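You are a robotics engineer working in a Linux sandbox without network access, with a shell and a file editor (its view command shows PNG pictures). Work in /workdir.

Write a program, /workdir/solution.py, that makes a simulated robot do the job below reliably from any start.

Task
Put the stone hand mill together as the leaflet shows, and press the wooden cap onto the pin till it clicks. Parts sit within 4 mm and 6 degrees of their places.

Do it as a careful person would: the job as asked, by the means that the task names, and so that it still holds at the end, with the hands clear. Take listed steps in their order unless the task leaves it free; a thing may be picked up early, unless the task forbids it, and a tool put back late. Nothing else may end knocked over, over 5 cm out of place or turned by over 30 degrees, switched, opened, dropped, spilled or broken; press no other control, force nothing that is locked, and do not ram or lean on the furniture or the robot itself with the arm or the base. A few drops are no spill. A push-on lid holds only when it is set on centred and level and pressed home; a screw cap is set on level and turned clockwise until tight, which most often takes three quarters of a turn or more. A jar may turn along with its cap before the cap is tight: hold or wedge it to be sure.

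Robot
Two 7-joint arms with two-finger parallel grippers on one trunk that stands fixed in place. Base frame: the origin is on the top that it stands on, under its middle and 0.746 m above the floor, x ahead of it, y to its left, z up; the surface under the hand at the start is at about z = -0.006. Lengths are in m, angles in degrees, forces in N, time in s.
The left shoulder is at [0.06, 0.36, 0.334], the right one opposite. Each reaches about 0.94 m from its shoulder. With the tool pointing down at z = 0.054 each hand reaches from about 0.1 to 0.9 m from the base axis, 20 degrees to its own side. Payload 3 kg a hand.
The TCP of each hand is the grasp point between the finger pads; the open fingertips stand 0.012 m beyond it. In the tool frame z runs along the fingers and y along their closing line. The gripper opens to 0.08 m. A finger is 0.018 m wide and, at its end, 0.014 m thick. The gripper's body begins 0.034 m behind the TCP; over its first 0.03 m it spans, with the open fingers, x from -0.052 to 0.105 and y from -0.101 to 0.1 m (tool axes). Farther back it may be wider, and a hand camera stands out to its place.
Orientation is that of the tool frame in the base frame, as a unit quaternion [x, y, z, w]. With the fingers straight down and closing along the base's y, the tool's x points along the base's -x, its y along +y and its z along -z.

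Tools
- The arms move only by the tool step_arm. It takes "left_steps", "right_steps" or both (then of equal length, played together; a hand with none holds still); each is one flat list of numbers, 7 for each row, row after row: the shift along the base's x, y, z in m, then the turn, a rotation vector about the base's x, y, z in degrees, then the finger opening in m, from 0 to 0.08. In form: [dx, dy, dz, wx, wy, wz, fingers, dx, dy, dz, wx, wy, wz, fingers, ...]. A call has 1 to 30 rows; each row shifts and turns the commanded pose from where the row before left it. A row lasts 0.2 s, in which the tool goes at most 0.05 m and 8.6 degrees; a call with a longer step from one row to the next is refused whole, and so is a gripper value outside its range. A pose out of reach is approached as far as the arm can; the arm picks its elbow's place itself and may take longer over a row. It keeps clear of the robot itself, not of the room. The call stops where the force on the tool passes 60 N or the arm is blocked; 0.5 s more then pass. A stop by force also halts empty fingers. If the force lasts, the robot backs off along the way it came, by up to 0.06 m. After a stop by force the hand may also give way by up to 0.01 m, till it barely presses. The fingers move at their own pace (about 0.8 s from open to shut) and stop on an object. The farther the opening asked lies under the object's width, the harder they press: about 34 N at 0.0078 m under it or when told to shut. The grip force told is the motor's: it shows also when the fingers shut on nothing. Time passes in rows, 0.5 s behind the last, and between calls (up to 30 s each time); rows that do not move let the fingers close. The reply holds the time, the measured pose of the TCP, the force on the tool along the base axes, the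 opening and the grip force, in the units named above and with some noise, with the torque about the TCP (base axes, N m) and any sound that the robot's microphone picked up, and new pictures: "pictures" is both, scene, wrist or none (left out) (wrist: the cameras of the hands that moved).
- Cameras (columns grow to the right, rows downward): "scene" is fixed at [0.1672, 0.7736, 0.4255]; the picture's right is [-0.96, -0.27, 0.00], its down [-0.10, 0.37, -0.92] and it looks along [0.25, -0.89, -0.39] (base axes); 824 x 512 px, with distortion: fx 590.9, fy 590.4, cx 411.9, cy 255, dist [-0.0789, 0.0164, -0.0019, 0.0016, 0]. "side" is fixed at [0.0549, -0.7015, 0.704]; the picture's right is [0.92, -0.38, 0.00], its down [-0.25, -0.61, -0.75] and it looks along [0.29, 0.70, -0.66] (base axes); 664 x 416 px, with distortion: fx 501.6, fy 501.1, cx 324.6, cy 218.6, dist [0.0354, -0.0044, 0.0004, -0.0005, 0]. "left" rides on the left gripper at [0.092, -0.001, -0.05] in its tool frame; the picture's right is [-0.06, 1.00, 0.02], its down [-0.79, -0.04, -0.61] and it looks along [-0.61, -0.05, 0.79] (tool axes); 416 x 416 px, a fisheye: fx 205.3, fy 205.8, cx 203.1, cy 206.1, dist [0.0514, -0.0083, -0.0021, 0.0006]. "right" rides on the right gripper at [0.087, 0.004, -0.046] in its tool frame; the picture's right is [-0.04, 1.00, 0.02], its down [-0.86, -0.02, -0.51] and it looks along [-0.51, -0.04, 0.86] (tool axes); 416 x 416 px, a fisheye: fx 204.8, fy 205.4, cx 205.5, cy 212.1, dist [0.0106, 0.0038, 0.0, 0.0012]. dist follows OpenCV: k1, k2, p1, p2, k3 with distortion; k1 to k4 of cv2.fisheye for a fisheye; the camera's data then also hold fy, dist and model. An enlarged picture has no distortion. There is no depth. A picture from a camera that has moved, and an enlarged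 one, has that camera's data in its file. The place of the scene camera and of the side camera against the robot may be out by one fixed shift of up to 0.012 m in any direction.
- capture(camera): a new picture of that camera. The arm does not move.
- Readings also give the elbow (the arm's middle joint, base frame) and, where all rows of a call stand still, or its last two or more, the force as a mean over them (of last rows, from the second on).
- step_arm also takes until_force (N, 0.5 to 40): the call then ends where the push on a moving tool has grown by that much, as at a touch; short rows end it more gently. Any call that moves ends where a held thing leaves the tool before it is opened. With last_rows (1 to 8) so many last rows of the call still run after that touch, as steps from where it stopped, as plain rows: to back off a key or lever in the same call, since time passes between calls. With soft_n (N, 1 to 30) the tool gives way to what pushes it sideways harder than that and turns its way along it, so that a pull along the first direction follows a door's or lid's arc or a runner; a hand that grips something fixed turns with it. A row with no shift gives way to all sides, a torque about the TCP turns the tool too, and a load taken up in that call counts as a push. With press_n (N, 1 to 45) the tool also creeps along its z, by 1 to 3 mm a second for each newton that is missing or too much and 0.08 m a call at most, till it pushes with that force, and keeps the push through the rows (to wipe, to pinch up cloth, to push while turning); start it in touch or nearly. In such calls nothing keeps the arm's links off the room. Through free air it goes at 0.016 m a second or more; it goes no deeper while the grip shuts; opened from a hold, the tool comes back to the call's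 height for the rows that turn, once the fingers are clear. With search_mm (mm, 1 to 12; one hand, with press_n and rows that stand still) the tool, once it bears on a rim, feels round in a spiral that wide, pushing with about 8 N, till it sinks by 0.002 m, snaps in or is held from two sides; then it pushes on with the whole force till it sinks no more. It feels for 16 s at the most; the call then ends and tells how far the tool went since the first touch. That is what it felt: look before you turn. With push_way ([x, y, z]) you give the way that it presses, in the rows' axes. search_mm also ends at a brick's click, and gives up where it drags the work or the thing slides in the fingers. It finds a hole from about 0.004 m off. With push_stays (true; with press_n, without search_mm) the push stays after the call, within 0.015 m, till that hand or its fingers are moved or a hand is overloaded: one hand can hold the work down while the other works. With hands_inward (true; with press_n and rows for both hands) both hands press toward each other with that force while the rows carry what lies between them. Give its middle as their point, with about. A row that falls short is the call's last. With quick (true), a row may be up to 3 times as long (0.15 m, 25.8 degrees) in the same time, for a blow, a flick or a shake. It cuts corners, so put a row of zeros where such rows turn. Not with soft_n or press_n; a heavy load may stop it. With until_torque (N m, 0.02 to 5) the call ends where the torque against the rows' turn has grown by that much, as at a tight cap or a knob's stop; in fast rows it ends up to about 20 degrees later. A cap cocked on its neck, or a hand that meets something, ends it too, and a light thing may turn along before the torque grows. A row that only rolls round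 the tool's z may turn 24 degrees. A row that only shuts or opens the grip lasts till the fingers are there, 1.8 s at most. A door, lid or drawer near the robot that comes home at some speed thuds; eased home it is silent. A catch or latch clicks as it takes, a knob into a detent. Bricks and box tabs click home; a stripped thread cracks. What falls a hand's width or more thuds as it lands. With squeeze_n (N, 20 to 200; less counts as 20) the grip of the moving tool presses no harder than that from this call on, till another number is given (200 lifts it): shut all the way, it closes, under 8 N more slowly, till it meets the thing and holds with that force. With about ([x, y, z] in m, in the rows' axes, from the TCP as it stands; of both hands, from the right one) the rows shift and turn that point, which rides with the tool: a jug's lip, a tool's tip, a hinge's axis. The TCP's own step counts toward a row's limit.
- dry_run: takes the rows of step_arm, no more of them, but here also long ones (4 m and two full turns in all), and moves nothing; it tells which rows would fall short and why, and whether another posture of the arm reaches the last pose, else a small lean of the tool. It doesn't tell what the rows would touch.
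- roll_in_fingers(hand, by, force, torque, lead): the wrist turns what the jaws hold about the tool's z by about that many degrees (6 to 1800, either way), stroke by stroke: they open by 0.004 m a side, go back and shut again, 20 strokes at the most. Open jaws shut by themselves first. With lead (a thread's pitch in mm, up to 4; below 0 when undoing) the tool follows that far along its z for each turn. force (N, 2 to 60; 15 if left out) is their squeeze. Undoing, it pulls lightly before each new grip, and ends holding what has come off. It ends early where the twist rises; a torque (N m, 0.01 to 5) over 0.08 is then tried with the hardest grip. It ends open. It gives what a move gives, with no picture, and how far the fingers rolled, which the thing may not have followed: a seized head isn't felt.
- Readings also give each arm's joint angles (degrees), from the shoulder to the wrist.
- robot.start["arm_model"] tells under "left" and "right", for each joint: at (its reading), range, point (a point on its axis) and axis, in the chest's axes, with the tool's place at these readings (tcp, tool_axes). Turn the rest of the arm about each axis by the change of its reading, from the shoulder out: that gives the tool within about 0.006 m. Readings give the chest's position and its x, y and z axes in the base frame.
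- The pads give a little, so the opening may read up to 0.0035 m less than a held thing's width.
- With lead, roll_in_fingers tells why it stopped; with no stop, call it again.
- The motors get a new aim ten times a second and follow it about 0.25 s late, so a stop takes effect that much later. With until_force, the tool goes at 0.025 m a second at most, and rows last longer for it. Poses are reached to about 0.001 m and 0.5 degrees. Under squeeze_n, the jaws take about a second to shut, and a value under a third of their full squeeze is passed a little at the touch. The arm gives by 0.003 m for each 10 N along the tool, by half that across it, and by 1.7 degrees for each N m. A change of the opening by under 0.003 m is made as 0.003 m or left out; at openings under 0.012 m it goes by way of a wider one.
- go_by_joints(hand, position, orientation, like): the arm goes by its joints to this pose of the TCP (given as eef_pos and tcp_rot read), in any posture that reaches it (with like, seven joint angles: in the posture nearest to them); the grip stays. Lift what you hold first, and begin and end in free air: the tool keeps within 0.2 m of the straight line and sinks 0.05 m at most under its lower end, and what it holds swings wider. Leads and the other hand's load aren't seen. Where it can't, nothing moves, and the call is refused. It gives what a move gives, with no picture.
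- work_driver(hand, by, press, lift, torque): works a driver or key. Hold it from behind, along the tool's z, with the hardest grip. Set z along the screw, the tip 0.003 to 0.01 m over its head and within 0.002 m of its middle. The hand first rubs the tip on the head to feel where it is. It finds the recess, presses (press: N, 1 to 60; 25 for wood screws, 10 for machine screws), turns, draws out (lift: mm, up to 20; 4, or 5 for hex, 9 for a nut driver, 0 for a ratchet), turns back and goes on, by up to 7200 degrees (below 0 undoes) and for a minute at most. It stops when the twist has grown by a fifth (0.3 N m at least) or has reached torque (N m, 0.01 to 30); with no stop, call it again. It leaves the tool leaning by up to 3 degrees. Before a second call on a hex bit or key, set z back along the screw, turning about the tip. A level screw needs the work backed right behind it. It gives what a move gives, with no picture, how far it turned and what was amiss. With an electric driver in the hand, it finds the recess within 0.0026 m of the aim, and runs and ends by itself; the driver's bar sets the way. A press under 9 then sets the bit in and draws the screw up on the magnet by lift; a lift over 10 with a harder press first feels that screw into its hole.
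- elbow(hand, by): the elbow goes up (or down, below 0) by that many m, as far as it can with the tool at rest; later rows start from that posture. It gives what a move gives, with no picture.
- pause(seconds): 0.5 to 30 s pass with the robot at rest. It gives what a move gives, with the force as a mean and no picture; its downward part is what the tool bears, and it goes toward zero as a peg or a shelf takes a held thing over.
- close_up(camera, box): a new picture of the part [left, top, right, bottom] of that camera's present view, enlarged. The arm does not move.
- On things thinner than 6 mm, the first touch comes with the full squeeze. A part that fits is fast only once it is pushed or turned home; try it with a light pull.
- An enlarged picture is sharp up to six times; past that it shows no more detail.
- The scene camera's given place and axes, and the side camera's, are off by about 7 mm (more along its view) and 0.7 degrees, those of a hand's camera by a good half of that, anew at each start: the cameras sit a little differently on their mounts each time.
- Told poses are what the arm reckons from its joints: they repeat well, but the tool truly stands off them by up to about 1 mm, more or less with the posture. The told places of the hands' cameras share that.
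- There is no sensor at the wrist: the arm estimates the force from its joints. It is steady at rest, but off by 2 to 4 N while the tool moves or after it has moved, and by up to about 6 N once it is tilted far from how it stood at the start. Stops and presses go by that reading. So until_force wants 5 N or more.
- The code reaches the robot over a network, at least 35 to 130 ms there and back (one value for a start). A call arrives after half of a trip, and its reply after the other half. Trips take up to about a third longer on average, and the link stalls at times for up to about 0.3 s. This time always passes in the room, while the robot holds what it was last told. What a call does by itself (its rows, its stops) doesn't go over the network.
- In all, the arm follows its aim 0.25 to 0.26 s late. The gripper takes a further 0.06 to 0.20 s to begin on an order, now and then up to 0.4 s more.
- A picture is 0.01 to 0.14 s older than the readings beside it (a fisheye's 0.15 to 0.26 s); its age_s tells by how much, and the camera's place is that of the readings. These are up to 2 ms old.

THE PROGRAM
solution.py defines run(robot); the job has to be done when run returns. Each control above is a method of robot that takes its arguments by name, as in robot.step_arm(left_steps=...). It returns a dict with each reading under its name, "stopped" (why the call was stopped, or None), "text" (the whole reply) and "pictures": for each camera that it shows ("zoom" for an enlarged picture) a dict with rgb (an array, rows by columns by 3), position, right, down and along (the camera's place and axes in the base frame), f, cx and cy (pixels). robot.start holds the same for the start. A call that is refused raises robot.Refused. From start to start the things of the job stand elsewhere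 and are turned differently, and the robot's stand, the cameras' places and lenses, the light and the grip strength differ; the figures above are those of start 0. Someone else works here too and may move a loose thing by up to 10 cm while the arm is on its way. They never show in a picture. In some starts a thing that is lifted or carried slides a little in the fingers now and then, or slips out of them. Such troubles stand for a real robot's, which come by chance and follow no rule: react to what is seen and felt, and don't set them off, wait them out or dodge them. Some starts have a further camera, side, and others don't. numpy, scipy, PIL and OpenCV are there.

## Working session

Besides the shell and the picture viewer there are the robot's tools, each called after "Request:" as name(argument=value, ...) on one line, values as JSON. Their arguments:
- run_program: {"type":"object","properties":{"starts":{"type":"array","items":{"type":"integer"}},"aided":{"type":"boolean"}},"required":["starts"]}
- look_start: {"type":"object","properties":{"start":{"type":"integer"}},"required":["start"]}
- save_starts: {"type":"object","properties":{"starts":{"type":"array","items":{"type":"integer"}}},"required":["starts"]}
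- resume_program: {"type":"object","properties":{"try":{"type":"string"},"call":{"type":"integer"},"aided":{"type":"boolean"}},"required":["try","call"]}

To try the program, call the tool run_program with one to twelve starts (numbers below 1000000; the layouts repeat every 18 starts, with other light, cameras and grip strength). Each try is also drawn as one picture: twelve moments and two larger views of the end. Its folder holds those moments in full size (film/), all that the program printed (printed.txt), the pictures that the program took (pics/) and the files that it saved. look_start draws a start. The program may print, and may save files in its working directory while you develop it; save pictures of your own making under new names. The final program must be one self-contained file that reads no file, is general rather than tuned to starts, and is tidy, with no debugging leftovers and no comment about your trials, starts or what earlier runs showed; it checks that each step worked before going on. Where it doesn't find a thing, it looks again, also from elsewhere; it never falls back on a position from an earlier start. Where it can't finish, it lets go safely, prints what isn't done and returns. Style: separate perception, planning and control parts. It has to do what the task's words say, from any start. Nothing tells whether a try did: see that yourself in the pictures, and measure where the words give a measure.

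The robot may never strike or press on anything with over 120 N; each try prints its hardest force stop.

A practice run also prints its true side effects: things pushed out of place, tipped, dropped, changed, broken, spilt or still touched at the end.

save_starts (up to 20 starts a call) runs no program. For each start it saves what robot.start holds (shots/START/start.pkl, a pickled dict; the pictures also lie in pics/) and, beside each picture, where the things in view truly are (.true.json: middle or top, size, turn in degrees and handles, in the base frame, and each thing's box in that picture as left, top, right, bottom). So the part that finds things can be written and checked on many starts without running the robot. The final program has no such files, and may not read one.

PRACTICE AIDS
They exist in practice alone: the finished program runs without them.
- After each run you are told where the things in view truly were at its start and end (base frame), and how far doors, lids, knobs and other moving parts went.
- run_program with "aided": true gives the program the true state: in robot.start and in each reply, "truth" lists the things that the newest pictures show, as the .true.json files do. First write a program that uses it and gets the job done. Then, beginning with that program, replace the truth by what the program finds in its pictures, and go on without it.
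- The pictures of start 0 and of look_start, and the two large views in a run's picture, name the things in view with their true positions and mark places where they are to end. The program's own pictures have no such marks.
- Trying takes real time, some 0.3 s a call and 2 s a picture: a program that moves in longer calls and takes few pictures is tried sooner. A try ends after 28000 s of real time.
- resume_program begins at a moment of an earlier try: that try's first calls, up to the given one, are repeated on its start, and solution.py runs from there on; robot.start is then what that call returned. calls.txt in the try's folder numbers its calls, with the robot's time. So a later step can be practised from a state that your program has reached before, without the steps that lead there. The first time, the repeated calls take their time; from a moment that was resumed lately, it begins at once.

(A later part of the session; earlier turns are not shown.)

```bash
cd /workdir && cat src/f_*.py
```

```text
class Fitter:
    """Picks the parts up and puts them in their places."""

    def __init__(self, crew):
        self.crew, self.scene = crew, crew.scene
        self.alarms = []

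    def go(self, arm, goal, sink):
        if not self.crew.travel(arm, goal, sink):
            arm.give_up(goal, f"the {arm.side} arm cannot get to its work")

    def choose(self, thing):
        """The best move for the part to which, and through which, its arm finds a way."""
        for _ in range(12):
            plan = next_move(self.scene, self.crew.limbs, thing)
            if plan is None:
                break
            arm, fingers = self.crew.arms[plan.side], finger_points(round(plan.grip.opening, 3))
            there = crossing(self.scene, arm.limb, arm.posture, plan.grip.tool, fingers)
            loaded = np.concatenate([fingers, to_local(plan.grip.tool, plan.grip.held.surface())])
            if there and crossing(self.scene, arm.limb, there[-1], plan.end, loaded):
                return plan
            arm.limb.barred.append(plan.end if there else plan.grip.tool)
        raise Trouble(f"there is no way to take hold of the {thing.kind}")

    def recheck(self, thing, view, obstacles, tolerance=np.inf):
        """The thing as one picture shows it. An alarm that a close look has proved false is not raised again."""
        seen = track(thing, view, obstacles)
        if seen.score > 0.4 and length(seen.middle - thing.middle) < tolerance:
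            return seen
        if any(length(thing.middle - place) < 1.5 * MM for place in self.alarms):
            return thing
        self.alarms.append(thing.middle)
        raise Trouble(f"the {thing.kind} seems to have moved")

    def confirm(self, arm, thing, tolerance):
        """Check that the part still lies in its place, as far as it can be seen from where the hand is."""
        view, others = arm.look(thing.surface(), 0.012), self.scene.others(thing.kind)
        if len(visible_outline(thing, view, others)[0]) < 30:
            return thing
        return self.recheck(thing, view, others, tolerance)

    def grasp(self, arm, thing, grip):
        hold, settling = inverse(thing.pose) @ grip.tool, inverse(thing.pose) @ grip.held.pose
        tips = apply(grip.tool, finger_points(round(grip.opening, 3)))[:, 2].min()
        height = thing.surface()[:, 2].max() + 0.012 - tips
        arm.set_fingers(grip.opening)
        self.go(arm, shift(height * Z) @ grip.tool, height)
        thing = self.confirm(arm, thing, 6 * MM)
        arm.glide(shift(height * Z) @ thing.pose @ hold)
        arm.creep([thing.pose @ hold])
        if not arm.is_at(thing.pose @ hold, 2.5 * MM):
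            arm.give_up(grip.tool, f"the fingers did not get down beside the {thing.kind}")
        thing = self.confirm(arm, thing, 3 * MM)
        arm.set_fingers(0)
        if not 0.6 < arm.gap / grip.width < 1.5:
            arm.set_fingers(grip.opening)
            arm.give_up(grip.tool, f"the fingers did not close on the {thing.kind}")
        arm.load, arm.load_gap = thing.at(inverse(arm.pose) @ thing.pose @ settling), arm.gap

    def lift(self, arm):
        """Lift the gripped part a little and look at it; one that hangs badly goes straight down again."""
        start, load = arm.command, arm.load
        arm.rise(0.008, TOUCH_SPEED)
        arm.rise(0.022)
        del self.scene.things[load.kind]
        if not self.sees_load(arm) or length(arm.load.middle - load.middle) > 0.012 or arm.gap < 0.8 * arm.load_gap:
            self.lower(arm, start)
            raise Trouble(f"the {load.kind} did not sit well in the fingers")

    def sees_load(self, arm):
        """See how the part sits in the fingers. Tells whether it could be made out."""
        view = arm.look(apply(arm.pose, arm.load.surface()), 0.008)
        held = find_held(arm.load.moved(arm.pose), view, self.scene.others())
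        if held.score > FAINT:
            arm.load = held.moved(inverse(arm.pose))
        return held.score > FAINT

    def release(self, arm):
        """Open the fingers a little and draw them up clear of the part."""
        thing, arm.load = arm.load.moved(arm.pose), None
        self.scene.add(thing)
        if thing.kind == "stone":
            arm.opening = arm.gap + 3.5 * MM
            arm.play([shift(MM * away_from(thing, arm.pose)) @ arm.command] * 4)
        else:
            arm.set_fingers(arm.gap + 10 * MM)
        tips = apply(arm.pose, finger_points(round(arm.gap, 3)))[:, 2].min()
        arm.rise(0.012, 2 * TOUCH_SPEED)
        arm.rise(max(thing.surface()[:, 2].max() - tips, 0.02))

    def lower(self, arm, tool):
        """Let the held part down, till it touches or the hand is at the pose, and let it go."""
        arm.creep([tool], 20 if arm.load.kind == "stone" else 6)
        self.release(arm)

    def set_down(self, arm, goal):
        """Put the held part down on the table."""
        self.go(arm, shift(HOVER * Z) @ goal.pose @ inverse(arm.load.pose), HOVER)
        if self.sees_load(arm):
            arm.glide(shift(0.012 * Z) @ goal.pose @ inverse(arm.load.pose))
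        self.lower(arm, goal.pose @ inverse(arm.load.pose))

    def put_away(self, arm):
        """Get rid of the held part: on a free spot of the table, or else on whatever lies below it."""
        self.sees_load(arm)
        held = levelled(arm.load.moved(arm.pose))
        goals = resting_poses([held], list(free_spots(self.scene, {arm.side: arm.limb}, held))[:4])
        tools = [goal.pose @ inverse(arm.load.pose) for goal in goals]
        costs = [posture_cost(arm.limb, tool) + crowding_cost(self.scene, arm.limb, tool, arm.gap + 0.01, goal)
                 for goal, tool in zip(goals, tools)]
        for i in np.argsort(costs)[:10]:
            if costs[i] < np.inf and self.crew.travel(arm, shift(HOVER * Z) @ tools[i], HOVER):
                self.set_down(arm, goals[i])
                return
        self.lower(arm, shift((self.scene.table - apply(arm.pose, arm.carried())[:, 2].min()) * Z) @ arm.command)

    def sight(self, arm, kind):
        """Measure, past the held part, the things that are to take it."""
        scene = self.scene
        held = arm.load.moved(arm.pose)
        for name in TAKERS[kind]:
            thing = scene.things[name]
            if name == "pin":
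                view = arm.look(thing.on_axis(PIN_SHOULDER)[None], 0.022)
            else:
                view = arm.look(thing.surface(), 0.004)
            scene.add(self.recheck(thing, view, [held, *scene.others(name)]))

    def way_in(self, arm, goal):
        """The tool poses that lead the held part from just above its first touch to its place."""
        stroke, short = STROKES[goal.kind].way, STROKES[goal.kind].short
        tool = goal.pose @ inverse(arm.load.pose)
        up = goal.mm * Z
        if goal.kind == "stone":
            aside = 10.5 * MM * away_from(goal, tool)
            offsets = [aside + (stroke + 3) * up, aside + short * up]
        elif goal.kind in ("bridge", "cap"):
            to_tip = (self.scene.things["pin"].on_axis(PIN_LENGTH) - goal.middle) * (X + Y)
            offsets = [to_tip + (stroke + 3) * up, to_tip + (stroke - 7) * up]
            offsets += [(SLOT_DEPTH + 3) * up, short * up] if goal.kind == "bridge" else []
        else:
            offsets = [(stroke + 3) * up, short * up]
        return [shift(offset) @ tool for offset in offsets]

    def insert(self, arm, goal):
        """Lead the held part into its place and let it go; where it catches, look again and feel for the way."""
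        kind, stroke = goal.kind, STROKES[goal.kind]
        variant = inverse(self.scene.seat(kind)) @ goal.pose
        for _ in range(4):
            pose = lookout(self.scene, arm.limb, self.way_in(arm, goal)[0], arm.load, arm.gap)
            self.go(arm, pose, 0.015 + stroke.way * MM)
            self.sight(arm, kind)
            if not self.sees_load(arm):
                raise Trouble(f"the {kind} cannot be made out in the fingers")
            goal = goal.at(self.scene.seat(kind) @ variant)
            entry, *way = self.way_in(arm, goal)
            arm.glide(entry)
            arm.creep(way, stroke.force)
            if kind != "stone" and arm.pose[2, 3] - way[-1][2, 3] > stroke.allowance * MM:
                arm.stay(3, press_n=8, search_mm=4, push_way=[0, 0, -1])
                arm.creep([shift(min(way[-1][2, 3] - arm.pose[2, 3], 0) * Z) @ arm.command], 6)
            if arm.pose[2, 3] - way[-1][2, 3] < stroke.allowance * MM:
                self.release(arm)
                return
            arm.rise(entry[2, 3] - arm.pose[2, 3] + 5 * MM)
        raise Trouble(f"the {kind} does not go into its place")

    def centre_stone(self, arm, goal):
        """The stone was set on off centre, to leave room for the finger beside the pin: ease it down over the boss."""
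        tool = goal.pose @ inverse(arm.load.pose)
        aside, outward = (arm.load.moved(arm.pose).middle - goal.middle) * (X + Y), MM * away_from(goal, tool)
        above = (BOSS_HEIGHT - BED_HEIGHT + 2) * goal.mm * Z
        arm.creep([shift(offset) @ tool for offset in (aside + above, 4 * outward + above, 0.8 * outward)], 25)
        self.release(arm)

    def drag(self, arm, plan):
        """Draw a part out of a tight spot under the shut fingertips."""
        arm.set_fingers(0)
        self.go(arm, shift(0.015 * Z) @ plan.grip.tool, 0.02)
        arm.limb.barred.append(plan.grip.tool)
        if arm.creep([shift(-6 * MM * Z) @ plan.grip.tool], 6):
            raise Trouble(f"the fingers did not meet the {plan.goal.kind}")
        arm.follow([shift(origin(plan.end) - origin(plan.grip.tool)) @ arm.command], TOUCH_SPEED, press_n=6)
        self.scene.add(plan.goal)
        arm.rise(0.03)

    def advance(self, kind):
        """Take the part to the mill, or else to a place on the table where it lies more handily. Tells which it was."""
        thing = self.scene.things[kind]
        plan = self.choose(thing)
        arm, seated = self.crew.arms[plan.side], plan.goal.moved(shift(-STROKES[kind].short * thing.mm * Z))
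        if plan.is_drag:
            self.drag(arm, plan)
            return False
        self.grasp(arm, thing, plan.grip)
        if kind == "stone" and self.scene.is_round_pin(thing):
            self.centre_stone(arm, seated)
        elif plan.final:
            self.lift(arm)
            self.insert(arm, seated)
        else:
            self.lift(arm)
            self.set_down(arm, plan.goal)
        return plan.final

    def press_cap(self):
        """Press the cap home with shut fingers, harder and harder till it clicks."""
        cap = self.scene.things["cap"]
        top = cap.on_axis(cap.shape.height)
        for arm, twist in itertools.product(self.crew.nearest_first(top), (0, 50, -50)):
            tool = shift(top + FINGERTIP * Z) @ turn((arm.limb.bearing(top) + twist) * Z) @ FINGERS_DOWN
            arm.set_fingers(0)
            if self.crew.travel(arm, shift(8 * MM * Z) @ tool, 0.02):
                break
        else:
            raise Trouble("no hand can get above the cap")
        if arm.creep([shift(-0.012 * Z) @ tool]):
            raise Trouble("the fingers did not meet the cap")
        for force in (18, 32, 45):
            arm.stay(6, press_n=force)
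            if self.crew.heard_click():
                break
        else:
            arm.follow([shift(-3 * MM * Z) @ arm.command], TOUCH_SPEED / 4, until_force=7)
        arm.rise(0.03)


class Job:
    """Takes the leaflet's steps in their order and sees that each has worked before the next."""

    MOST_ROUNDS, MOST_TROUBLES = 60, 16

    def __init__(self, robot):
        self.crew = Crew(robot)
        self.scene, self.scout, self.fitter = self.crew.scene, Scout(self.crew), Fitter(self.crew)
        self.setbacks = Trouble, robot.Refused
        self.stock_taken = self.cap_pressed = self.in_doubt = False

    def open_steps(self):
        return [kind for kind in SEATS if not self.scene.is_seated(kind) or (kind == "cap" and not self.cap_pressed)]

    def free_hands(self):
        for arm in self.crew.arms.values():
            if arm.load:
                self.fitter.put_away(arm)

    def do_step(self, kind):
        if not self.stock_taken:
            self.crew.raise_hands()
            self.scout.take_stock()
            self.stock_taken, self.in_doubt = True, False
        if self.in_doubt or kind not in self.scene.things:
            self.free_hands()
            self.crew.raise_hands()
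            self.scout.locate(kind)
            self.scout.review()
            self.in_doubt = False
        elif kind == "cap" and self.scene.is_capped():
            self.fitter.press_cap()
            self.cap_pressed = True
            self.scout.review()
        elif self.fitter.advance(kind):
            self.scout.review()
        else:
            self.scout.locate(kind)

    def assemble(self):
        troubles = 0
        for _ in range(self.MOST_ROUNDS):
            if not self.open_steps() or troubles == self.MOST_TROUBLES:
                return
            try:
                self.do_step(self.open_steps()[0])
            except self.setbacks as trouble:
                print(f"Trouble: {trouble}.")
                self.in_doubt = True
                troubles += 1

    def withdraw(self):
        try:
            self.free_hands()
            for arm in self.crew.arms.values():
                self.crew.park(arm)
        except self.setbacks as trouble:
            print(f"Trouble: {trouble}.")

    def report(self):
        for kind in self.open_steps():
            print(f"Not done: the {kind} is not home.")
        if self.cap_pressed and not self.crew.heard_click():
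            print("Not done: the cap was not heard to click.")
        elif not self.open_steps():
            print("The mill is assembled.")


def run(robot):
    job = Job(robot)
    job.assemble()
    job.withdraw()
    job.report()
```

```bash
cd /workdir && sed -n 1,400p src/d_*.py
```

```text
# ======================================================================================
# Planning
# ======================================================================================

UPPER_ARM, FOREARM, ELBOW_OFFSET, WRIST_LENGTH, WRIST_OFFSET = 0.316, 0.384, 0.0825, 0.207, 0.088
COLUMN_RADIUS, PLINTH_HEIGHT, SHOULDER_RADIUS, SELF_MARGIN = 0.078, 0.17, 0.065, 0.024
TRAVEL_HEIGHT, SHORT_HOP = 0.125, 0.1
WAY_DOWN = (0.14, 0.07, 0)
WORK_HALF_WIDTH = 0.57
MOST_LEAN = 72

# The costs above which a whole move, and a grip, are taken only if nothing else will do.
AWKWARD, SHAKY = 24, 9

# The parts in the leaflet's order, each with the part that carries it and its place on that part.
SEATS = {
    "pin": ("base", (0, 0, BORE_FLOOR)),
    "stone": ("base", (0, 0, BED_HEIGHT)),
    "bridge": ("stone", (0, 0, STONE_HEIGHT - SLOT_DEPTH)),
    "cap": ("base", (0, 0, BORE_FLOOR + PIN_SHOULDER)),
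    "handle": ("stone", (0, HANDLE_OFFSET, STONE_HEIGHT - HANDLE_HOLE_DEPTH)),
}
MOST_SKEW = {"pin": 6, "stone": 1.5, "bridge": 4, "cap": 10, "handle": 5}
TAKERS = {"pin": ["base"], "stone": ["base"], "bridge": ["stone", "pin"], "cap": ["pin"], "handle": ["stone"]}


@dataclass(frozen=True)
class Stroke:
    """How a part goes in (mm): its way from the first touch, how short of home it is let go,
    how much shorter it may stop, and the push (N) that ends the stroke."""
    way: float
    short: float
    allowance: float
    force: float = 8


STROKES = {"pin": Stroke(24, 0.5, 12), "stone": Stroke(47.6, 6, 3, force=18), "bridge": Stroke(27.6, 3.5, 3),
           "cap": Stroke(9, 0, 5), "handle": Stroke(HANDLE_HOLE_DEPTH, 0.5, 10)}


def signed_angle(a, b, about):
    return np.degrees(np.arctan2(dot(np.cross(a, b), about), dot(a, b)))


def barrier(value, easy, limit):
    """A cost that grows from zero at easy to four at the limit, and is infinite beyond it."""
    part = np.maximum((value - easy) / (limit - easy), 0)
    return np.where(part <= 1, 4 * part ** 2, np.inf)


def corner(a, b, opposite):
    """A triangle's angle (rad) between its sides a and b."""
    return np.arccos(np.clip((a * a + b * b - opposite ** 2) / (2 * a * b), -1, 1))


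def away_from(thing, tool):
    """The level direction from a thing's middle to the hand."""
    return unit((origin(tool) - thing.middle) * (X + Y))


def is_among(pose, poses):
    """Whether the pose is much like one of the others."""
    return any(length((origin(pose) - origin(other)) / [1, 1, 4]) < 0.03 and length(turn_between(pose, other)) < 10
               for other in poses)


def mast_clearance(points):
    """The distance to the mast, which stands on a wide foot between the arms and leans back."""
    radius = np.interp(points[:, 2], (0.1, 0.15), (0.08, 0.02 + SELF_MARGIN))
    return (length(points[:, :2] + np.outer(points[:, 2], (0.15, 0))) - radius).min()


class Limb:
    """How an arm moves and what room its hand takes up. A posture is a row of seven joint angles.

    barred lists the poses that the arm has failed to get to."""

    def __init__(self, shoulder, model, camera):
        self.shoulder, self.camera = shoulder, camera
        self.signs = np.where(np.arange(7) % 2, 1, np.sign(model["axis"][0][2]))
        low, high = model["range"][6]
        self.rolls = self.signs[6] * np.arange(low + 12, high - 12, 4)
        self.hand, self.wrist = hand_points(), wrist_points() * [1, self.signs[0], 1]
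        self.camera_body = camera_points(origin(camera.told_mount))
        self.barred = []

    def bearing(self, point):
        return heading(point - self.shoulder)

    def tool(self, posture):
        links = [self.shoulder, 0 * Z, 0 * Z, (ELBOW_OFFSET, 0, UPPER_ARM), (-ELBOW_OFFSET, 0, FOREARM), 0 * Z,
                 (-WRIST_OFFSET, 0, WRIST_LENGTH)]
        pose = np.eye(4)
        for link, angle, joint in zip(links, posture * self.signs, (Z, Y, Z, Y, Z, Y, Z)):
            pose = pose @ shift(link) @ turn(angle * joint)
        return pose

    def postures(self, tool, heights):
        """Rough postures and their strain, for the pose raised by each height and for each roll of the hand."""
        roll = np.radians(self.rolls)[:, None]
        hinge = np.sin(roll) * tool[:3, 0] + np.cos(roll) * tool[:3, 1]
        wrist = (origin(tool) - self.shoulder - WRIST_LENGTH * axis(tool) + np.array(heights)[:, None, None] * Z
                 + WRIST_OFFSET * (np.cos(roll) * tool[:3, 0] - np.sin(roll) * tool[:3, 1]))
        reach, ahead = length(wrist)[..., None], unit(wrist)
        upper, fore = np.hypot(UPPER_ARM, ELBOW_OFFSET), np.hypot(FOREARM, ELBOW_OFFSET)
        rise = corner(upper, reach, fore) + np.arctan(ELBOW_OFFSET / UPPER_ARM)
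        fall = corner(fore, reach, upper) + np.arctan(ELBOW_OFFSET / FOREARM)

        # The elbow has to swing round the line to the wrist till the forearm stands square to the hinge.
        normal = np.cross(ahead, hinge)
        aside = dot(ahead, hinge) / np.tan(fall) / np.maximum(length(normal)[..., None], 1e-6)
        normal, aside = unit(normal), np.clip(aside, -1, 1)
        elbow = aside * np.cross(normal, ahead) + np.sqrt(1 - aside ** 2) * normal * np.sign(normal[..., 2:])
        elbow_axis, forearm = np.cross(elbow, ahead), np.cos(fall) * ahead - np.sin(fall) * elbow

        out = length(wrist[..., :2])[..., None]
        bend = np.degrees(rise + fall)
        twist, flex = signed_angle(elbow_axis, hinge, forearm), signed_angle(forearm, axis(tool), hinge)
        bearing = np.degrees(np.arctan2(wrist[..., 1:2], wrist[..., :1]))
        stoop = np.degrees(np.arctan2(out, wrist[..., 2:]) - rise)
        strain = (barrier(np.abs(elbow_axis[..., 2:]), 0, 0.3) + barrier(np.abs(aside), 0.8, 0.99)
                  + barrier(bend, 163, 172) + barrier(bend, 125, 45) + barrier(out, 0.23, 0.198)
                  + barrier(np.abs(twist), 0, 152) + barrier(flex, -8, -26) + (roll / 2.5) ** 2)
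        angles = np.broadcast_arrays(bearing, stoop, 0, bend, twist, flex, self.rolls[:, None])
        return np.concatenate(angles, -1) * self.signs, strain[..., 0]

    def stances(self, tool, heights):
        """The easiest rough postures for the pose, raised by each height in turn, and their strain."""
        postures, strain = self.postures(tool, heights)
        best = strain.max(0).argmin()
        return postures[:, best], np.inf if is_among(tool, self.barred) else strain[:, best].max()

    def stance(self, tool, heights=(0,)):
        """The same for the last height alone."""
        postures, strain = self.stances(tool, heights)
        return postures[-1], strain

    def settle(self, tool, near, same_roll):
        """The posture that reaches the pose exactly and lies nearest to the given one."""
        def errors(posture):
            pose = self.tool(posture)
            return [*(origin(pose) - origin(tool)) / MM, *turn_between(tool, pose) * 4,
                    *(posture - near) * [0.01, 0.01, 0.01, 0.01, 0.01, 0.01, 0.01 + 0.1 * same_roll]]
        return least_squares(errors, near, method="lm", xtol=1e-4).x

    def body(self, posture):
        """Points on the hand (less its fingers), its camera and the wrist, in the tool frame."""
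        flex, roll = (posture * self.signs)[5:]
        wrist = turn(-roll * Z) @ shift([WRIST_OFFSET, 0, -WRIST_LENGTH]) @ turn(-flex * Y)
        return np.concatenate([self.hand, self.camera_body, apply(wrist, self.wrist)])

    def aim(self, target, distance, twist, pitch, line):
        """The tool pose whose camera has the target at this distance along a line of sight of its own."""
        pose = turn(self.bearing(target) * Z) @ turn(pitch * Y) @ turn(twist * Z) @ FINGERS_DOWN
        return shift(target - apply(pose @ self.camera.mount, unit(line) * distance)) @ pose


class Scene:
    """What is known of the table and the things on it.

    dead_ends lists poses of parts from which no hand could take them further."""

    def __init__(self, shoulders, midline):
        self.columns = np.array(shoulders)[:, :2]
        self.things, self.dead_ends = {}, []
        self.table, self.scale, self.midline = 0.0, 1.0, midline

    @property
    def free_height(self):
        """The height above which only things that are already known can be met."""
        return self.table + (TRAVEL_HEIGHT if "leaflet" in self.things else SHAPES["leaflet"].height * MM + 0.03)

    @property
    def far_edge(self):
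        """The leaflet stands at the back of the table; a wall may follow right behind it."""
        leaflet = self.things.get("leaflet")
        return leaflet.pose[0, 3] + leaflet.shape.high[0] * MM if leaflet else 0.7

    def add(self, *things):
        self.things.update((thing.kind, thing) for thing in things)

    def others(self, *kinds):
        return [thing for kind, thing in self.things.items() if kind not in kinds]

    def column_clearance(self, points):
        return length(points[:, None, :2] - self.columns).min(initial=np.inf) - COLUMN_RADIUS

    def clearance(self, points, *ignored, enough=0.03):
        """The least distance from the points to the table, its edges, the robot's columns and the things."""
        least = min(enough, points[:, 2].min() - self.table, self.far_edge - points[:, 0].max(),
                    WORK_HALF_WIDTH - np.abs(points[:, 1] - self.midline).max(),
                    self.column_clearance(points), mast_clearance(points))
        for thing in self.others(*ignored):
            near = points[length(points - thing.middle) < thing.extent + least]
            least = thing.distance(near).min(initial=least)
        return least

    def spots(self, levels=(0,)):
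        """A grid over the work area, at these heights above the table (nominal millimetres)."""
        grid = lattice(np.arange(CELL, self.far_edge - CELL, CELL),
                       self.midline + span_of(WORK_HALF_WIDTH - CELL / 2, CELL),
                       self.table + np.array(levels) * self.scale * MM)
        return grid[length(grid[:, None, :2] - self.columns).min(1) > COLUMN_RADIUS]

    def resting_spots(self):
        """Where a loose part may rest: on the table, on a board, or on the mill."""
        base = self.things["base"]
        high = self.spots((BORE_FLOOR, BED_HEIGHT, BED_HEIGHT + STONE_HEIGHT - 4, BORE_FLOOR + PIN_SHOULDER))
        return np.concatenate([self.spots((0, BOARD_SIZE[2])), high[length((high - base.middle)[:, :2]) < 0.11]])

    def is_over_bed(self, thing):
        return length((thing.middle - self.things["base"].middle)[:2]) < STONE_RADIUS * self.scale * MM

    def is_round_pin(self, stone):
        return length(origin(stone.pose) - origin(self.seat("stone"))) < EYE_RADIUS * stone.mm

    def seat(self, kind):
        """The pose that a part has in the finished mill."""
        carrier, place = SEATS[kind]
        return self.things[carrier].pose @ shift(np.array(place) * self.scale * MM)

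    def is_seated(self, kind):
        if kind not in self.things or SEATS[kind][0] not in self.things:
            return False
        thing = self.things[kind]
        goal = thing.at(self.seat(kind))
        skew = thing.tilt
        if kind == "bridge":
            skew = min(angle_between(sign * thing.pose[:3, 0], goal.pose[:3, 0]) for sign in (1, -1))
        return length((thing.middle - goal.middle) / [4, 4, 3]) < MM and skew < MOST_SKEW[kind]

    def is_capped(self):
        """Whether the cap sits on the pin's tip, pressed home or not."""
        cap = self.things.get("cap")
        if cap is None:
            return False
        offset = origin(cap.pose) - origin(self.seat("cap"))
        return length(offset[:2]) < 4 * MM and abs(offset[2]) < 12 * MM and cap.tilt < 15

    def seated_poses(self, thing):
        if thing.kind == "bridge":
            turns = [0 * Z, 180 * Z, 180 * X, 180 * Y]
        elif thing.kind == "stone" and self.is_round_pin(thing):
            turns = [(heading(thing.pose[:3, 0]) - heading(self.seat("stone")[:3, 0])) * Z]
        else:
            turns = [angle * Z for angle in range(0, 360, 15)]
        seated = thing.at(self.seat(thing.kind))
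        return [seated.moved(turn_about(seated.middle, seated.pose[:3, :3] @ degrees)) for degrees in turns]


def arm_clearance(scene, limb, tool, posture, *ignored):
    """The room round the hand, its camera and the wrist, less the margin that the robot keeps from itself."""
    body = apply(tool, limb.body(posture))
    other_shoulder = limb.shoulder * [1, -1, 1] + np.outer([-1, 0, 1], SHOULDER_RADIUS * Y)
    return min(scene.clearance(body, *ignored), scene.column_clearance(apply(tool, limb.hand)) - SELF_MARGIN,
               scene.column_clearance(body[body[:, 2] < PLINTH_HEIGHT]) - SELF_MARGIN / 2,
               length(body[:, None] - other_shoulder).min() - SHOULDER_RADIUS - SELF_MARGIN / 2)


def joint_line(postures, step):
    """Postures on the way through the given ones, between which no big joint turns by more than the step."""
    for start, end in zip(postures, postures[1:]):
        count = int(np.abs((end - start) / [1, 1, 1, 1, 2, 2, 2]).max() / step) + 1
        yield from np.linspace(start, end, count + 1)[1:]


def crossing(scene, limb, posture, goal, carried, sink=0.0, low=False):
    """Postures that lead over the things, from straight above the hand to straight above the goal.

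    carried are the points of the fingers and their load, in the tool frame; sink tells how much
    lower than the goal the hand is to go later. A low way stays near the table where there is ample room.
    Gives None if there is no such way."""
    def room(posture):
        tool = limb.tool(posture)
        return min(arm_clearance(scene, limb, tool, posture), scene.clearance(apply(tool, carried)),
                   np.inf if low else apply(tool, points)[:, 2].min() - scene.free_height + 0.022)

    def ways(first, last):
        yield [first, last]
        halfway = limb.tool((first + last) / 2)
        inward = (origin(start) + origin(goal)) / 2 - origin(halfway) - 0.04 * X
        via = limb.settle(shift(inward * (X + Y)) @ halfway, (first + last) / 2, False)
        if limb.stance(limb.tool(via))[1] < np.inf:
            yield [first, via, last]

    start, points = limb.tool(posture), np.concatenate([limb.hand, limb.camera_body, carried])
    for level in range(-3 if low else 0, 10):
        floor = scene.free_height + 0.025 * level
        up, down = (max(floor - apply(pose, points)[:, 2].min(), 0) for pose in (start, goal))
        (_, at_goal, above), strain = limb.stances(goal, (-sink, 0, down))
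        if strain == np.inf or arm_clearance(scene, limb, goal, at_goal) < 0:
            break
        first = limb.settle(shift(up * Z) @ start, posture, False)
        last = limb.settle(shift(down * Z) @ goal, above, True)
        needed = 0.02 if level < 0 else min(room(first) - 2 * MM, room(last) - 2 * MM, 0.012)
        for way in ways(first, last):
            if all(room(between) > needed for between in joint_line(way, 3)):
                return way
    return None


def viewpoints(scene, limb, target, distance, twist, pitch, rise):
    """Poses above the things to look at the target from; those most like the wish come first.

    rise tells how far above the picture's middle the target is to appear."""
    changes = lattice((1, 1.2, 1.45, 1.75), range(-40, 41, 8), (0, 0.35, -0.35, 0.7, -0.7))
    for factor, change, aside in sorted(changes, key=lambda change: np.abs(change) @ (30, 1, 50)):
        pose = limb.aim(target, factor * distance, twist, np.clip(pitch + change, -35, 48), Z + aside * X - rise * Y)
        posture, strain = limb.stance(pose)
        lowest = apply(pose, np.concatenate([limb.body(posture), finger_points(WIDE_OPEN)]))[:, 2].min()
        if strain < 3 and lowest > scene.free_height and arm_clearance(scene, limb, pose, posture) > 0.02:
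            yield pose


def lookout(scene, limb, entry, load, gap):
    """A pose above the entry and to one side of it, from which the load hides little of what is to take it."""
    def merit(pose):
        view, held = limb.camera.preview(pose, gap), load.moved(pose)
        posture, strain = limb.stance(pose)
        if strain == np.inf or arm_clearance(scene, limb, pose, posture) < 5 * MM:
            return -np.inf
        shares = [view.shows(landmarks(scene.things[name], load.kind), [held, *scene.others(name)]).mean()
                  for name in TAKERS[load.kind]]
        return min(shares) - length(origin(pose) - origin(entry)) / 0.1

    offsets = [apply(turn(angle * Z), distance * X) for distance in (0.012, 0.025, 0.04) for angle in range(0, 360, 45)]
    return max((shift(offset + 0.012 * Z) @ entry for offset in [0 * Z, *offsets]), key=merit)


def landmarks(taker, kind):
    """Points on a thing that have to be in view when a part of this kind is fitted to it."""
    centre, radius = {"base": (BOSS_HEIGHT * Z, 12), "pin": ((PIN_LENGTH - 6) * Z, 5),
                      "stone": (STONE_HEIGHT * Z, 30)}[taker.kind]
    if kind == "handle":
        centre, radius = centre + HANDLE_OFFSET * Y, HANDLE_HOLE_RADIUS
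    elif kind == "stone":
        centre, radius = BED_HEIGHT * Z, STONE_RADIUS
    return apply(taker.pose, ring(centre, radius) * taker.mm)


@dataclass(frozen=True, eq=False)
class Grip:
    """A tool pose in which the fingers close on a part, and the part as it lies once they have closed."""
    tool: np.ndarray
    held: Thing
    width: float
    opening: float
    cost: float


@dataclass(frozen=True, eq=False)
class Plan:
    """A move of a part by one hand, into its seat (final) or to another place."""
    side: str
    grip: Grip
    goal: Thing
    cost: float
    final: bool = False

    @property
    def is_drag(self):
        return self.grip.opening == 0

    @property
    def end(self):
        return self.goal.pose @ inverse(self.grip.held.pose) @ self.grip.tool


# How much wider than a part the fingers stand as they come down round it: as a rule, and in a tight spot.
PLAY, TIGHT_PLAY = 12 * MM, 5 * MM

# Where a round part may be pinched: the height and the diameter there (mm), and what that costs.
WAISTS = {"pin": [(46, 10, 0), (52, 10, 0.5), (38, 10, 2), (20, 14, 3), (8, 14, 4), (58, 10, 5), (1, 14, 7)],
          "cap": [(9, 26, 0), (12, 26, 0.5)],
          "handle": [(70, 27, 0), (62, 27, 0.5), (48, 25, 2), (80, 26, 3), (34, 24, 4.5), (12, 16, 7)]}

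# Where on a pad the part may bear (along the tool's x and z, in mm), and what that costs.
PAD_CONTACTS = [(0, 1, 0), (0, 6, 0.3), (0, 8, 0.6), (4, 8, 1.2), (-4, 8, 1.2), (6, 9, 3), (-6, 9, 3)]


def closing_on(line, up=Z):
    """The most nearly upright tool orientation that closes along the line."""
    pose = np.eye(4)
    across = unit(np.cross(up, line))
    pose[:3, :3] = np.column_stack([across, line, np.cross(across, line)])
    return pose


def stone_grips(scene, stone):
    """One finger goes into the eye and one against the rim, clear of the slots.

    To bear the stone the fingers have to reach far down its wall; beside the pin only their tips have room."""
    wall, top = (STONE_RADIUS - EYE_RADIUS) * stone.mm + 2 * MM, stone.on_axis(STONE_HEIGHT)
    depth, opening, to_pin = min(STONE_HEIGHT * stone.mm - 4 * MM, 26 * MM), wall + PLAY, 0 * Z
    if scene.is_round_pin(stone):
        depth, opening = np.interp(stone.scale, (0.93, 1.05), (8.5, 10)) * MM, wall + 4 * MM
        to_pin = origin(scene.seat("stone")) - origin(stone.pose)
    for side, slant, sign in itertools.product((90, 270), range(-30, 31, 10), (1, -1)):
        out = (stone.pose @ turn((side + slant) * Z))[:3, 0]
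        place = top + out * (STONE_RADIUS * stone.mm - wall / 2) + axis(stone.pose) * (FINGERTIP - depth)
```

```bash
cd /workdir && sed -n 400,700p src/d_*.py; cat exp/drop.py
```

```text
        place = top + out * (STONE_RADIUS * stone.mm - wall / 2) + axis(stone.pose) * (FINGERTIP - depth)
        if to_pin @ out < MM:
            yield Grip(shift(place) @ closing_on(sign * out, axis(stone.pose)), stone, wall, opening, (slant / 25) ** 2)


def skewed(thing, point, line, width, obstacles):
    """Ways to close on a long part askew: the pads turn it till it lies flat against them.

    Gives the part as it then lies, the closing line, the opening needed, and the cost."""
    step = 11 if thing.kind == "cap" else 22
    for skew in [0] if thing.is_tall else range(-44, 45, step):
        angle, motion = np.radians(abs(skew)), turn_about(point, skew * Z)
        if thing.moved(motion).overlap(obstacles) < thing.overlap(obstacles) + 0.002:
            opening = width / np.cos(angle) + PAD_WIDTH * np.tan(angle) + PLAY
            yield thing.moved(motion), motion[:3, :3] @ line, opening, abs(skew) / 5


def bar_pinches(bar, obstacles):
    long_way, wide_way, up = bar.pose[:3, :3].T
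    faces = [face for face in (wide_way, up) if abs(face[2]) < 0.72]
    for face, offset in itertools.product(faces, (0, 12, -12, 29, -29)):
        point, across = bar.middle + offset * bar.mm * long_way, unit(face - face[2] * Z)
        width = (abs(across @ wide_way) * BRIDGE_SIZE[1] + abs(across @ up) * BRIDGE_SIZE[2]) * bar.mm
        righted = bar.moved(turn_about(point, swing(face, across)))
        for held, line, opening, cost in skewed(righted, point, across, width, obstacles):
            for back, sign in itertools.product(np.outer((3, -3, 6, -6), np.cross(line, held.pose[:3, 0])), (1, -1)):
                if back[2] > -1:
                    yield Grip(shift(point + back * MM) @ closing_on(sign * line), held, BRIDGE_SIZE[1] * bar.mm,
                               opening, cost + (offset / 20) ** 2 + 1.5 * (length(back) - 3))


def round_pinches(thing, obstacles):
    def pinches(point, width, closings, cost):
        for (held, line, opening, extra), sign in itertools.product(closings, (1, -1)):
            yield Grip(shift(point) @ closing_on(sign * line), held, width, opening, cost + extra)

    along = unit(axis(thing.pose) * (X + Y))
    for height, diameter, cost in WAISTS[thing.kind]:
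        point, width = thing.on_axis(height), diameter * thing.mm
        if 10 < thing.tilt < 170:
            closings = skewed(thing, point, np.cross(along, Z), width, obstacles)
        else:
            closings = [(thing, (thing.pose @ turn(yaw * Z))[:3, 0], width + PLAY, 0) for yaw in range(0, 180, 15)]
        yield from pinches(point, width, closings, cost)
    if abs(thing.tilt - 90) < (22 if thing.kind == "cap" else 12):
        span, level = thing.shape.height * thing.mm, levelled(thing)
        yield from pinches(thing.middle, span, skewed(level, thing.middle, along, span, obstacles), 5)


def grips(scene, thing):
    if thing.kind == "stone":
        return list(stone_grips(scene, thing))
    pinches = list((bar_pinches if thing.kind == "bridge" else round_pinches)(thing, scene.others(thing.kind)))
    pinches += [replace(pinch, opening=pinch.opening - PLAY + TIGHT_PLAY, cost=pinch.cost + 4) for pinch in pinches]
    return [replace(pinch, tool=pinch.tool @ turn(pitch * Y) @ shift(-np.array([x, 0, z]) * MM), cost=pinch.cost + cost)
            for pinch in pinches if pinch.opening <= WIDE_OPEN for pitch in range(-55, 56, 11)
            for x, z, cost in PAD_CONTACTS if x == 0 or abs(pitch) > 20]


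def lean_cost(tool, most_lean=MOST_LEAN):
    lean = angle_between(axis(tool), -Z)
    return (lean / 22) ** 2 if lean < most_lean else np.inf


def posture_cost(limb, tool):
    """How awkward it is for the arm to come down to a pose; infinite where it cannot."""
    return lean_cost(tool) + limb.stance(tool, WAY_DOWN)[1]


def crowding_cost(scene, limb, tool, opening, thing):
    """How close the hand comes to anything on its way down to a pose where it holds the thing."""
    heights = 0, 0.015, 0.04, 0.07, TRAVEL_HEIGHT
    way = [shift(height * Z) @ tool for height in heights]
    fingers = np.concatenate([apply(pose, finger_points(round(opening, 3))) for pose in way[:-1]])
    ignored = ("stone", "pin") if thing.kind == "stone" else (thing.kind,)
    cost = barrier(scene.clearance(fingers, *ignored, enough=6 * MM) / MM, 6, 1)
    if cost == np.inf or thing.distance(apply(tool, limb.hand)).min() < 3 * MM:
        return np.inf
    room = np.inf
    for pose, posture in zip(way, limb.stances(tool, heights)[0]):
        room = min(room, arm_clearance(scene, limb, pose, posture, thing.kind) / MM)
        if room < 0:
            break
    return (cost + barrier(room, 15, 5)) / 2.5


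def best_plan(scene, limbs, thing, goals, most_lean, most_cost):
    """The best way to take the thing to one of the goals in one grip; None if there is none.

    Goals close by are preferred. Cheap estimates are refined only while they lead the queue."""
    def easiest_goals(side, hold):
        alike = side, *hold[:3, :3].round(2).flat, *(origin(hold) / 0.03).round()
        if alike not in rankings:
            upright = np.flatnonzero(-goal_ups @ axis(hold) > np.cos(np.radians(most_lean)))
            costs = [(tolls[i] + posture_cost(limbs[side], goals[i].pose @ hold), i) for i in upright]
            rankings[alike] = sorted(costs)[:24]
        return rankings[alike]

    def refinements(side, grip):
        limb, hold = limbs[side], inverse(grip.held.pose) @ grip.tool
        least = lean_cost(goals[np.argmin(goal_ups @ axis(hold))].pose @ hold, most_lean)
        yield grip.cost + lean_cost(grip.tool) + least, None
        cost = grip.cost + posture_cost(limb, grip.tool)
        yield cost + least, None
        cost += crowding_cost(scene, limb, grip.tool, grip.opening, thing)
        yield cost + least, None
        best = Plan(side, grip, thing, np.inf)
        for estimate, i in easiest_goals(side, hold):
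            if cost + estimate + 1 >= best.cost:
                break
            yield cost + estimate, None
            end = goals[i].pose @ hold
            total = cost + tolls[i] + posture_cost(limb, end) + crowding_cost(scene, limb, end, grip.opening, goals[i])
            best = min(best, Plan(side, grip, goals[i], total), key=lambda plan: plan.cost)
        yield best.cost, best

    goal_ups, rankings = np.array([goal.pose[2, :3] for goal in goals]), {}
    far = np.array([length(goal.middle - thing.middle) > SHORT_HOP for goal in goals])
    tolls = 4 * far * (not far.all())
    queue = [(grip.cost, i, None, refinements(side, grip))
             for i, (side, grip) in enumerate(itertools.product(limbs, grips(scene, thing)))]
    heapq.heapify(queue)
    while goals and queue and queue[0][0] < most_cost:
        _, i, plan, steps = heapq.heappop(queue)
        if plan:
            return plan
        cost, plan = next(steps)
        if cost < most_cost:
            heapq.heappush(queue, (cost, i, plan, steps))
    return None


def free_spots(scene, limbs, thing):
    """Free places on the table or on the plain board; those that are roomy and easy to reach come first."""
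    footprint = np.concatenate([ring(0 * Z, part * (thing.extent + 0.01)) for part in (0.1, 0.5, 1)])
    grid = lattice(np.arange(0.19, scene.far_edge - 0.1, 0.025), scene.midline + span_of(0.46, 0.025), [scene.table])
    board = scene.things.get("board")
    if board:
        on_board = board.distance(grid[:, None] + footprint + 5 * MM * Z).max(1) < 0
        grid[on_board, 2] += board.shape.height * board.mm
    spots = np.array([spot for spot in grid if scene.clearance(spot + footprint + 6 * MM * Z, thing.kind) > 4 * MM])
    headroom = np.min([other.distance(spots + 0.08 * Z) for other in scene.others(thing.kind)], 0)
    to_edges = np.minimum(scene.far_edge - spots[:, 0], WORK_HALF_WIDTH - np.abs(spots[:, 1] - scene.midline))
    crowding = np.maximum([(0.12 - headroom) / 0.02, (0.28 - to_edges) / 0.04, (0.26 - spots[:, 0]) / 0.03], 0).sum(0)
    for limb in itertools.cycle(limbs.values()):
        if crowding.min() == np.inf:
            return
        spot = spots[np.argmin(crowding + ((length((spots - limb.shoulder)[:, :2]) - 0.33) / 0.08) ** 2)]
        crowding[length(spots - spot) < 0.06] = np.inf
        yield spot


def levelled(thing):
    """The part in the nearest attitude in which it can rest on a level top."""
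    ways = [*thing.pose[:3, :3].T] if thing.kind == "bridge" else [axis(thing.pose)]
    if thing.can_roll:
        ways = [unit(Z - axis(thing.pose)[2] * axis(thing.pose))]
    up = max(ways, key=lambda way: abs(way[2]))
    return thing.moved(turn_about(thing.middle, swing(up * np.sign(up[2]), Z)))


def resting_poses(attitudes, spots):
    return [attitude.moved(turn(yaw * Z)).set_down(spot)
            for attitude in attitudes for spot in spots for yaw in range(0, 360, 20)]


def handier_attitudes(thing):
    """The attitudes that are a quarter turn at most away, and closer to the one that the part has in the mill."""
    def turned(direction, to):
        # Beside the low cap the hand has no room for a whole quarter turn; the cap tips the rest of the way.
        angle = min(angle_between(direction, to), 77 if thing.kind == "cap" else 180)
        return thing.moved(turn_about(thing.middle, angle * unit(swing(direction, to))))

    long_way, _, up = thing.pose[:3, :3].T
    if thing.kind == "bridge":
        # The hand is too wide to roll the bridge over near the table, so it goes by way of standing on end.
        way = long_way if abs(up[2]) < 0.7 and abs(long_way[2]) < 0.7 else up
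        return [turned(sign * way, Z) for sign in (1, -1) if sign * way[2] > -0.5]
    if thing.tilt > 160:
        return [turned(up, (thing.pose @ turn(yaw * Z))[:3, 0]) for yaw in range(0, 360, 60)]
    return [turned(up, up * (X + Y) if thing.tilt > 100 else Z)]


def turning_leans(thing):
    """How far the hand may lean as it takes a part for a quarter turn; below zero its camera is on top.

    The camera is underneath at one end of that turn, and leaves room for much lean only beside a tall part."""
    if thing.is_tall:
        return [45]
    return {"bridge": [-45], "cap": [-55 if thing.tilt > 135 else -33]}.get(thing.kind, [-45, 22])


def is_handy(scene, limbs, thing):
    """Whether a hand can lean in from the side from which the part gets its next quarter turn."""
    for attitude, limb, lean in itertools.product(handier_attitudes(thing), limbs.values(), turning_leans(thing)):
        rotation = turn_between(thing.pose, attitude.pose)
        if length(rotation) < 45:
            return True
        line, setback = unit(rotation), min(thing.extent / 2, 0.03)
        tool = shift(thing.middle) @ turn(-abs(lean) * line) @ closing_on(np.sign(lean) * line) @ shift(-setback * Z)
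        posture, strain = limb.stance(tool, WAY_DOWN)
        if thing.kind == "bridge":
            strain += limb.stance(tool @ turn(180 * Z), WAY_DOWN)[1] - 3
        if strain < 4 and arm_clearance(scene, limb, shift(0.01 * Z) @ tool, posture, thing.kind) > 0.012:
            return True
    return False


def staging_poses(scene, limbs, thing, attitudes):
    """Poses in which the part would lie handily, at the best few spots that have any."""
    choices = ([goal for goal in resting_poses(attitudes, [spot])
                if not is_among(goal.pose, scene.dead_ends) and is_handy(scene, limbs, levelled(goal))]
               for spot in free_spots(scene, limbs, thing))
    return sum(itertools.islice(filter(None, choices), 8), [])


# The room that a hand needs round a low part: heights, and the radius at each (mm).
HAND_ROOM = [(4, 15), (12, 22), (26, 28), (55, 60), (60, 105)]


def summits(thing):
    """Points on top of a low part on which a fingertip can bear."""
    if thing.kind == "bridge":
        top = thing.middle + np.abs(thing.pose[2, 1:3]) @ BRIDGE_SIZE[1:] * thing.mm / 2 * Z
        return [top + offset * thing.mm * thing.pose[:3, 0] for offset in (0, 30, -30)]
    if not thing.can_roll:
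        return [thing.middle + thing.shape.height * thing.mm / 2 * Z]
    return [thing.on_axis(height) + diameter * thing.mm / 2 * Z
            for height, diameter, _ in WAISTS[thing.kind] if diameter > 1.7 * thing.shape.radius and height > 5]


def drags(scene, thing):
    """Ways to draw a part out of a tight spot under the shut fingertips, each as a grip and a goal.

    A part that rolls goes only half as far as the fingers, which have to stop before they run off it."""
    def hindrance(offset):
        return sum(np.mean(other.distance(room + offset) < 0) for other in others)

    others, outline = scene.others(thing.kind), thing.surface()[::7] * (X + Y) + thing.foot[2] * Z
    room = np.concatenate([outline + point * MM for height, radius in HAND_ROOM for point in ring(height * Z, radius)])
    ahead, before = heading(axis(thing.pose) if thing.can_roll else thing.pose[:3, 0]), hindrance(0 * Z)
    across = thing.can_roll * apply(turn(ahead * Z), Y)
    for angle, lead in itertools.product(range(0, 360, 30), (-6 * MM, 0, 6 * MM)):
        way = apply(turn((ahead + angle) * Z), X)
        lag = (way @ across) * across / 2
        stroke = min(0.04, (PAD_WIDTH / 2 + MM - lead) / max(length(lag), 0.01))
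        goal, after = thing.moved(shift(stroke * (way - lag))), hindrance(stroke * (way - lag))
        if after < 0.95 * before and goal.overlap(others) < thing.overlap(others) + 0.002:
            for summit, yaw in itertools.product(summits(thing), range(0, 360, 30)):
                tool = shift(summit + lead * way + FINGERTIP * Z) @ turn((ahead + yaw) * Z) @ FINGERS_DOWN
                yield Grip(tool, thing.moved(shift(-stroke * lag)), 0, 0, 20 * after / before), goal


def best_drag(scene, limbs, thing):
    """The drag that wins the most room with the least awkward hand; None if there is none."""
    best, least = None, np.inf
    for (grip, goal), side in itertools.product(sorted(drags(scene, thing), key=lambda drag: drag[0].cost), limbs):
        plan = Plan(side, grip, goal, grip.cost + posture_cost(limbs[side], grip.tool))
        if plan.cost < least:
            cost = plan.cost + sum(crowding_cost(scene, limbs[side], tool, 0, thing) for tool in (grip.tool, plan.end))
            if cost < least:
                best, least = replace(plan, cost=cost), cost
    return best


def next_move(scene, limbs, thing):
    """The plan that takes a part into its seat, or else to a place from which it can be taken further."""
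    def staged(attitudes, most_cost):
        return best_plan(scene, limbs, thing, staging_poses(scene, limbs, thing, attitudes), 62, most_cost)

    lifted = shift(STROKES[thing.kind].short * thing.mm * Z)
    seats = [goal.moved(lifted) for goal in scene.seated_poses(thing)]
    most_lean, most_cost = (47, 10) if thing.kind == "bridge" else (MOST_LEAN, AWKWARD)
    direct = best_plan(scene, limbs, thing, seats, most_lean, most_cost)
    if direct:
        return replace(direct, final=True)
    if thing.kind == "stone" and scene.is_round_pin(thing):
        return None
    plan = staged(handier_attitudes(thing), AWKWARD)
    if plan:
        return plan
    scene.dead_ends.append(thing.pose)
    plan = staged([levelled(thing)], 2 * AWKWARD)
    if thing.kind == "stone" or thing.is_tall or (plan and plan.grip.cost < SHAKY):
        return plan
    return best_drag(scene, limbs, thing) or plan
exec(open('exp/sim.py').read().split("if __name__")[0])
def dropped(n,kind,seed):
    rng=np.random.default_rng([n,seed]); sc=mkscene(n)
    for k in SEATS:
        if k==kind: break
        sc.add(sc.things[k].at(sc.seat(k)))
    t0=sc.things[kind]; base=sc.things['base']
    while True:
        tilt={'pin':[90],'handle':[86],'cap':[0,90,90,180],'bridge':[0]}[kind]
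        R=turn(rng.uniform(0,360)*Z)@turn(rng.choice(tilt)*Y)@turn((kind=='bridge')*rng.choice([0,90])*X)
        p=t0.middle+rng.uniform(0,0.5)*(base.middle-t0.middle)+apply(turn(rng.uniform(0,360)*Z),X)*rng.uniform(0.02,0.13); p[2]=sc.table
        if length((p-base.middle)[:2])<0.085: continue
        t=t0.at(R); on=[b for b in sc.others() if b.kind in('rack','board') and b.distance(p+5*MM*Z)<0]
        if on: p[2]+=10*on[0].mm
        steps=[(0,0)]+[(d,a) for d in np.arange(1,50,1.5) for a in range(0,360,30)]
        for d,a in steps:
            c=t.set_down(p+apply(turn(a*Z),X)*d*MM); S=np.concatenate([c.surface(),apply(c.pose,c.shape.core[::5]*c.mm)])
            if length((c.middle-base.middle)[:2])>0.09 and all(o.distance(S).min()>-0.3*MM for o in sc.others(kind) if length(o.middle-c.middle)<o.extent+c.extent) and sc.column_clearance(S)>0 and mast_clearance(S)>0: break
        else: continue
        sc.add(c); return sc,c
def anygrip(sc,t):
    for g in sorted(grips(sc,t),key=lambda g:g.cost+lean_cost(g.tool)):
        if g.cost+lean_cost(g.tool)>26: break
        if sc.clearance(apply(g.tool,finger_points(round(g.opening,3))),t.kind,enough=6*MM)<1*MM: continue
        for l in limbs.values():
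            c=g.cost+posture_cost(l,g.tool)
            if c<26 and c+crowding_cost(sc,l,g.tool,g.opening,t)<28: return c
def plot(sc,t,extra=()):
    im=np.full((300,300,3),255,np.uint8); g=lattice(np.arange(300)[::-1]-150,np.arange(300)[::-1]-150,[0])*MM+[*t.middle[:2],sc.table]
    for h,c in ((5,220),(15,170),(27,140),(50,90)):
        for o in sc.others(t.kind): im.reshape(-1,3)[o.distance(g+h*sc.scale*MM*Z)<0]=c
    im.reshape(-1,3)[length(g[:,None,:2]-sc.columns).min(1)<COLUMN_RADIUS]=(0,0,200)
    for P,c in [(t.surface(),(255,0,0)),*extra]:
        for p in P: cv2.circle(im,(int(150-(p[1]-t.middle[1])*1e3),int(150-(p[0]-t.middle[0])*1e3)),1,c,-1)
    return im
if __name__=='__main__':
    kind,seeds=eval(sys.argv[1]); bad=[]; tot=0; t0=time.time()
    for seed in seeds:
        for n in range(18):
            sc,t=dropped(n,kind,seed); tot+=1
            if anygrip(sc,t) is None: bad.append((f'{n}/{seed}',plot(sc,t)))
    print(kind,len(bad),'of',tot,[b[0] for b in bad],round(time.time()-t0))
    if bad: montage([b[1] for b in bad[:28]],f'tmp/drop_{kind}.png',7,220,[b[0] for b in bad[:28]])
```

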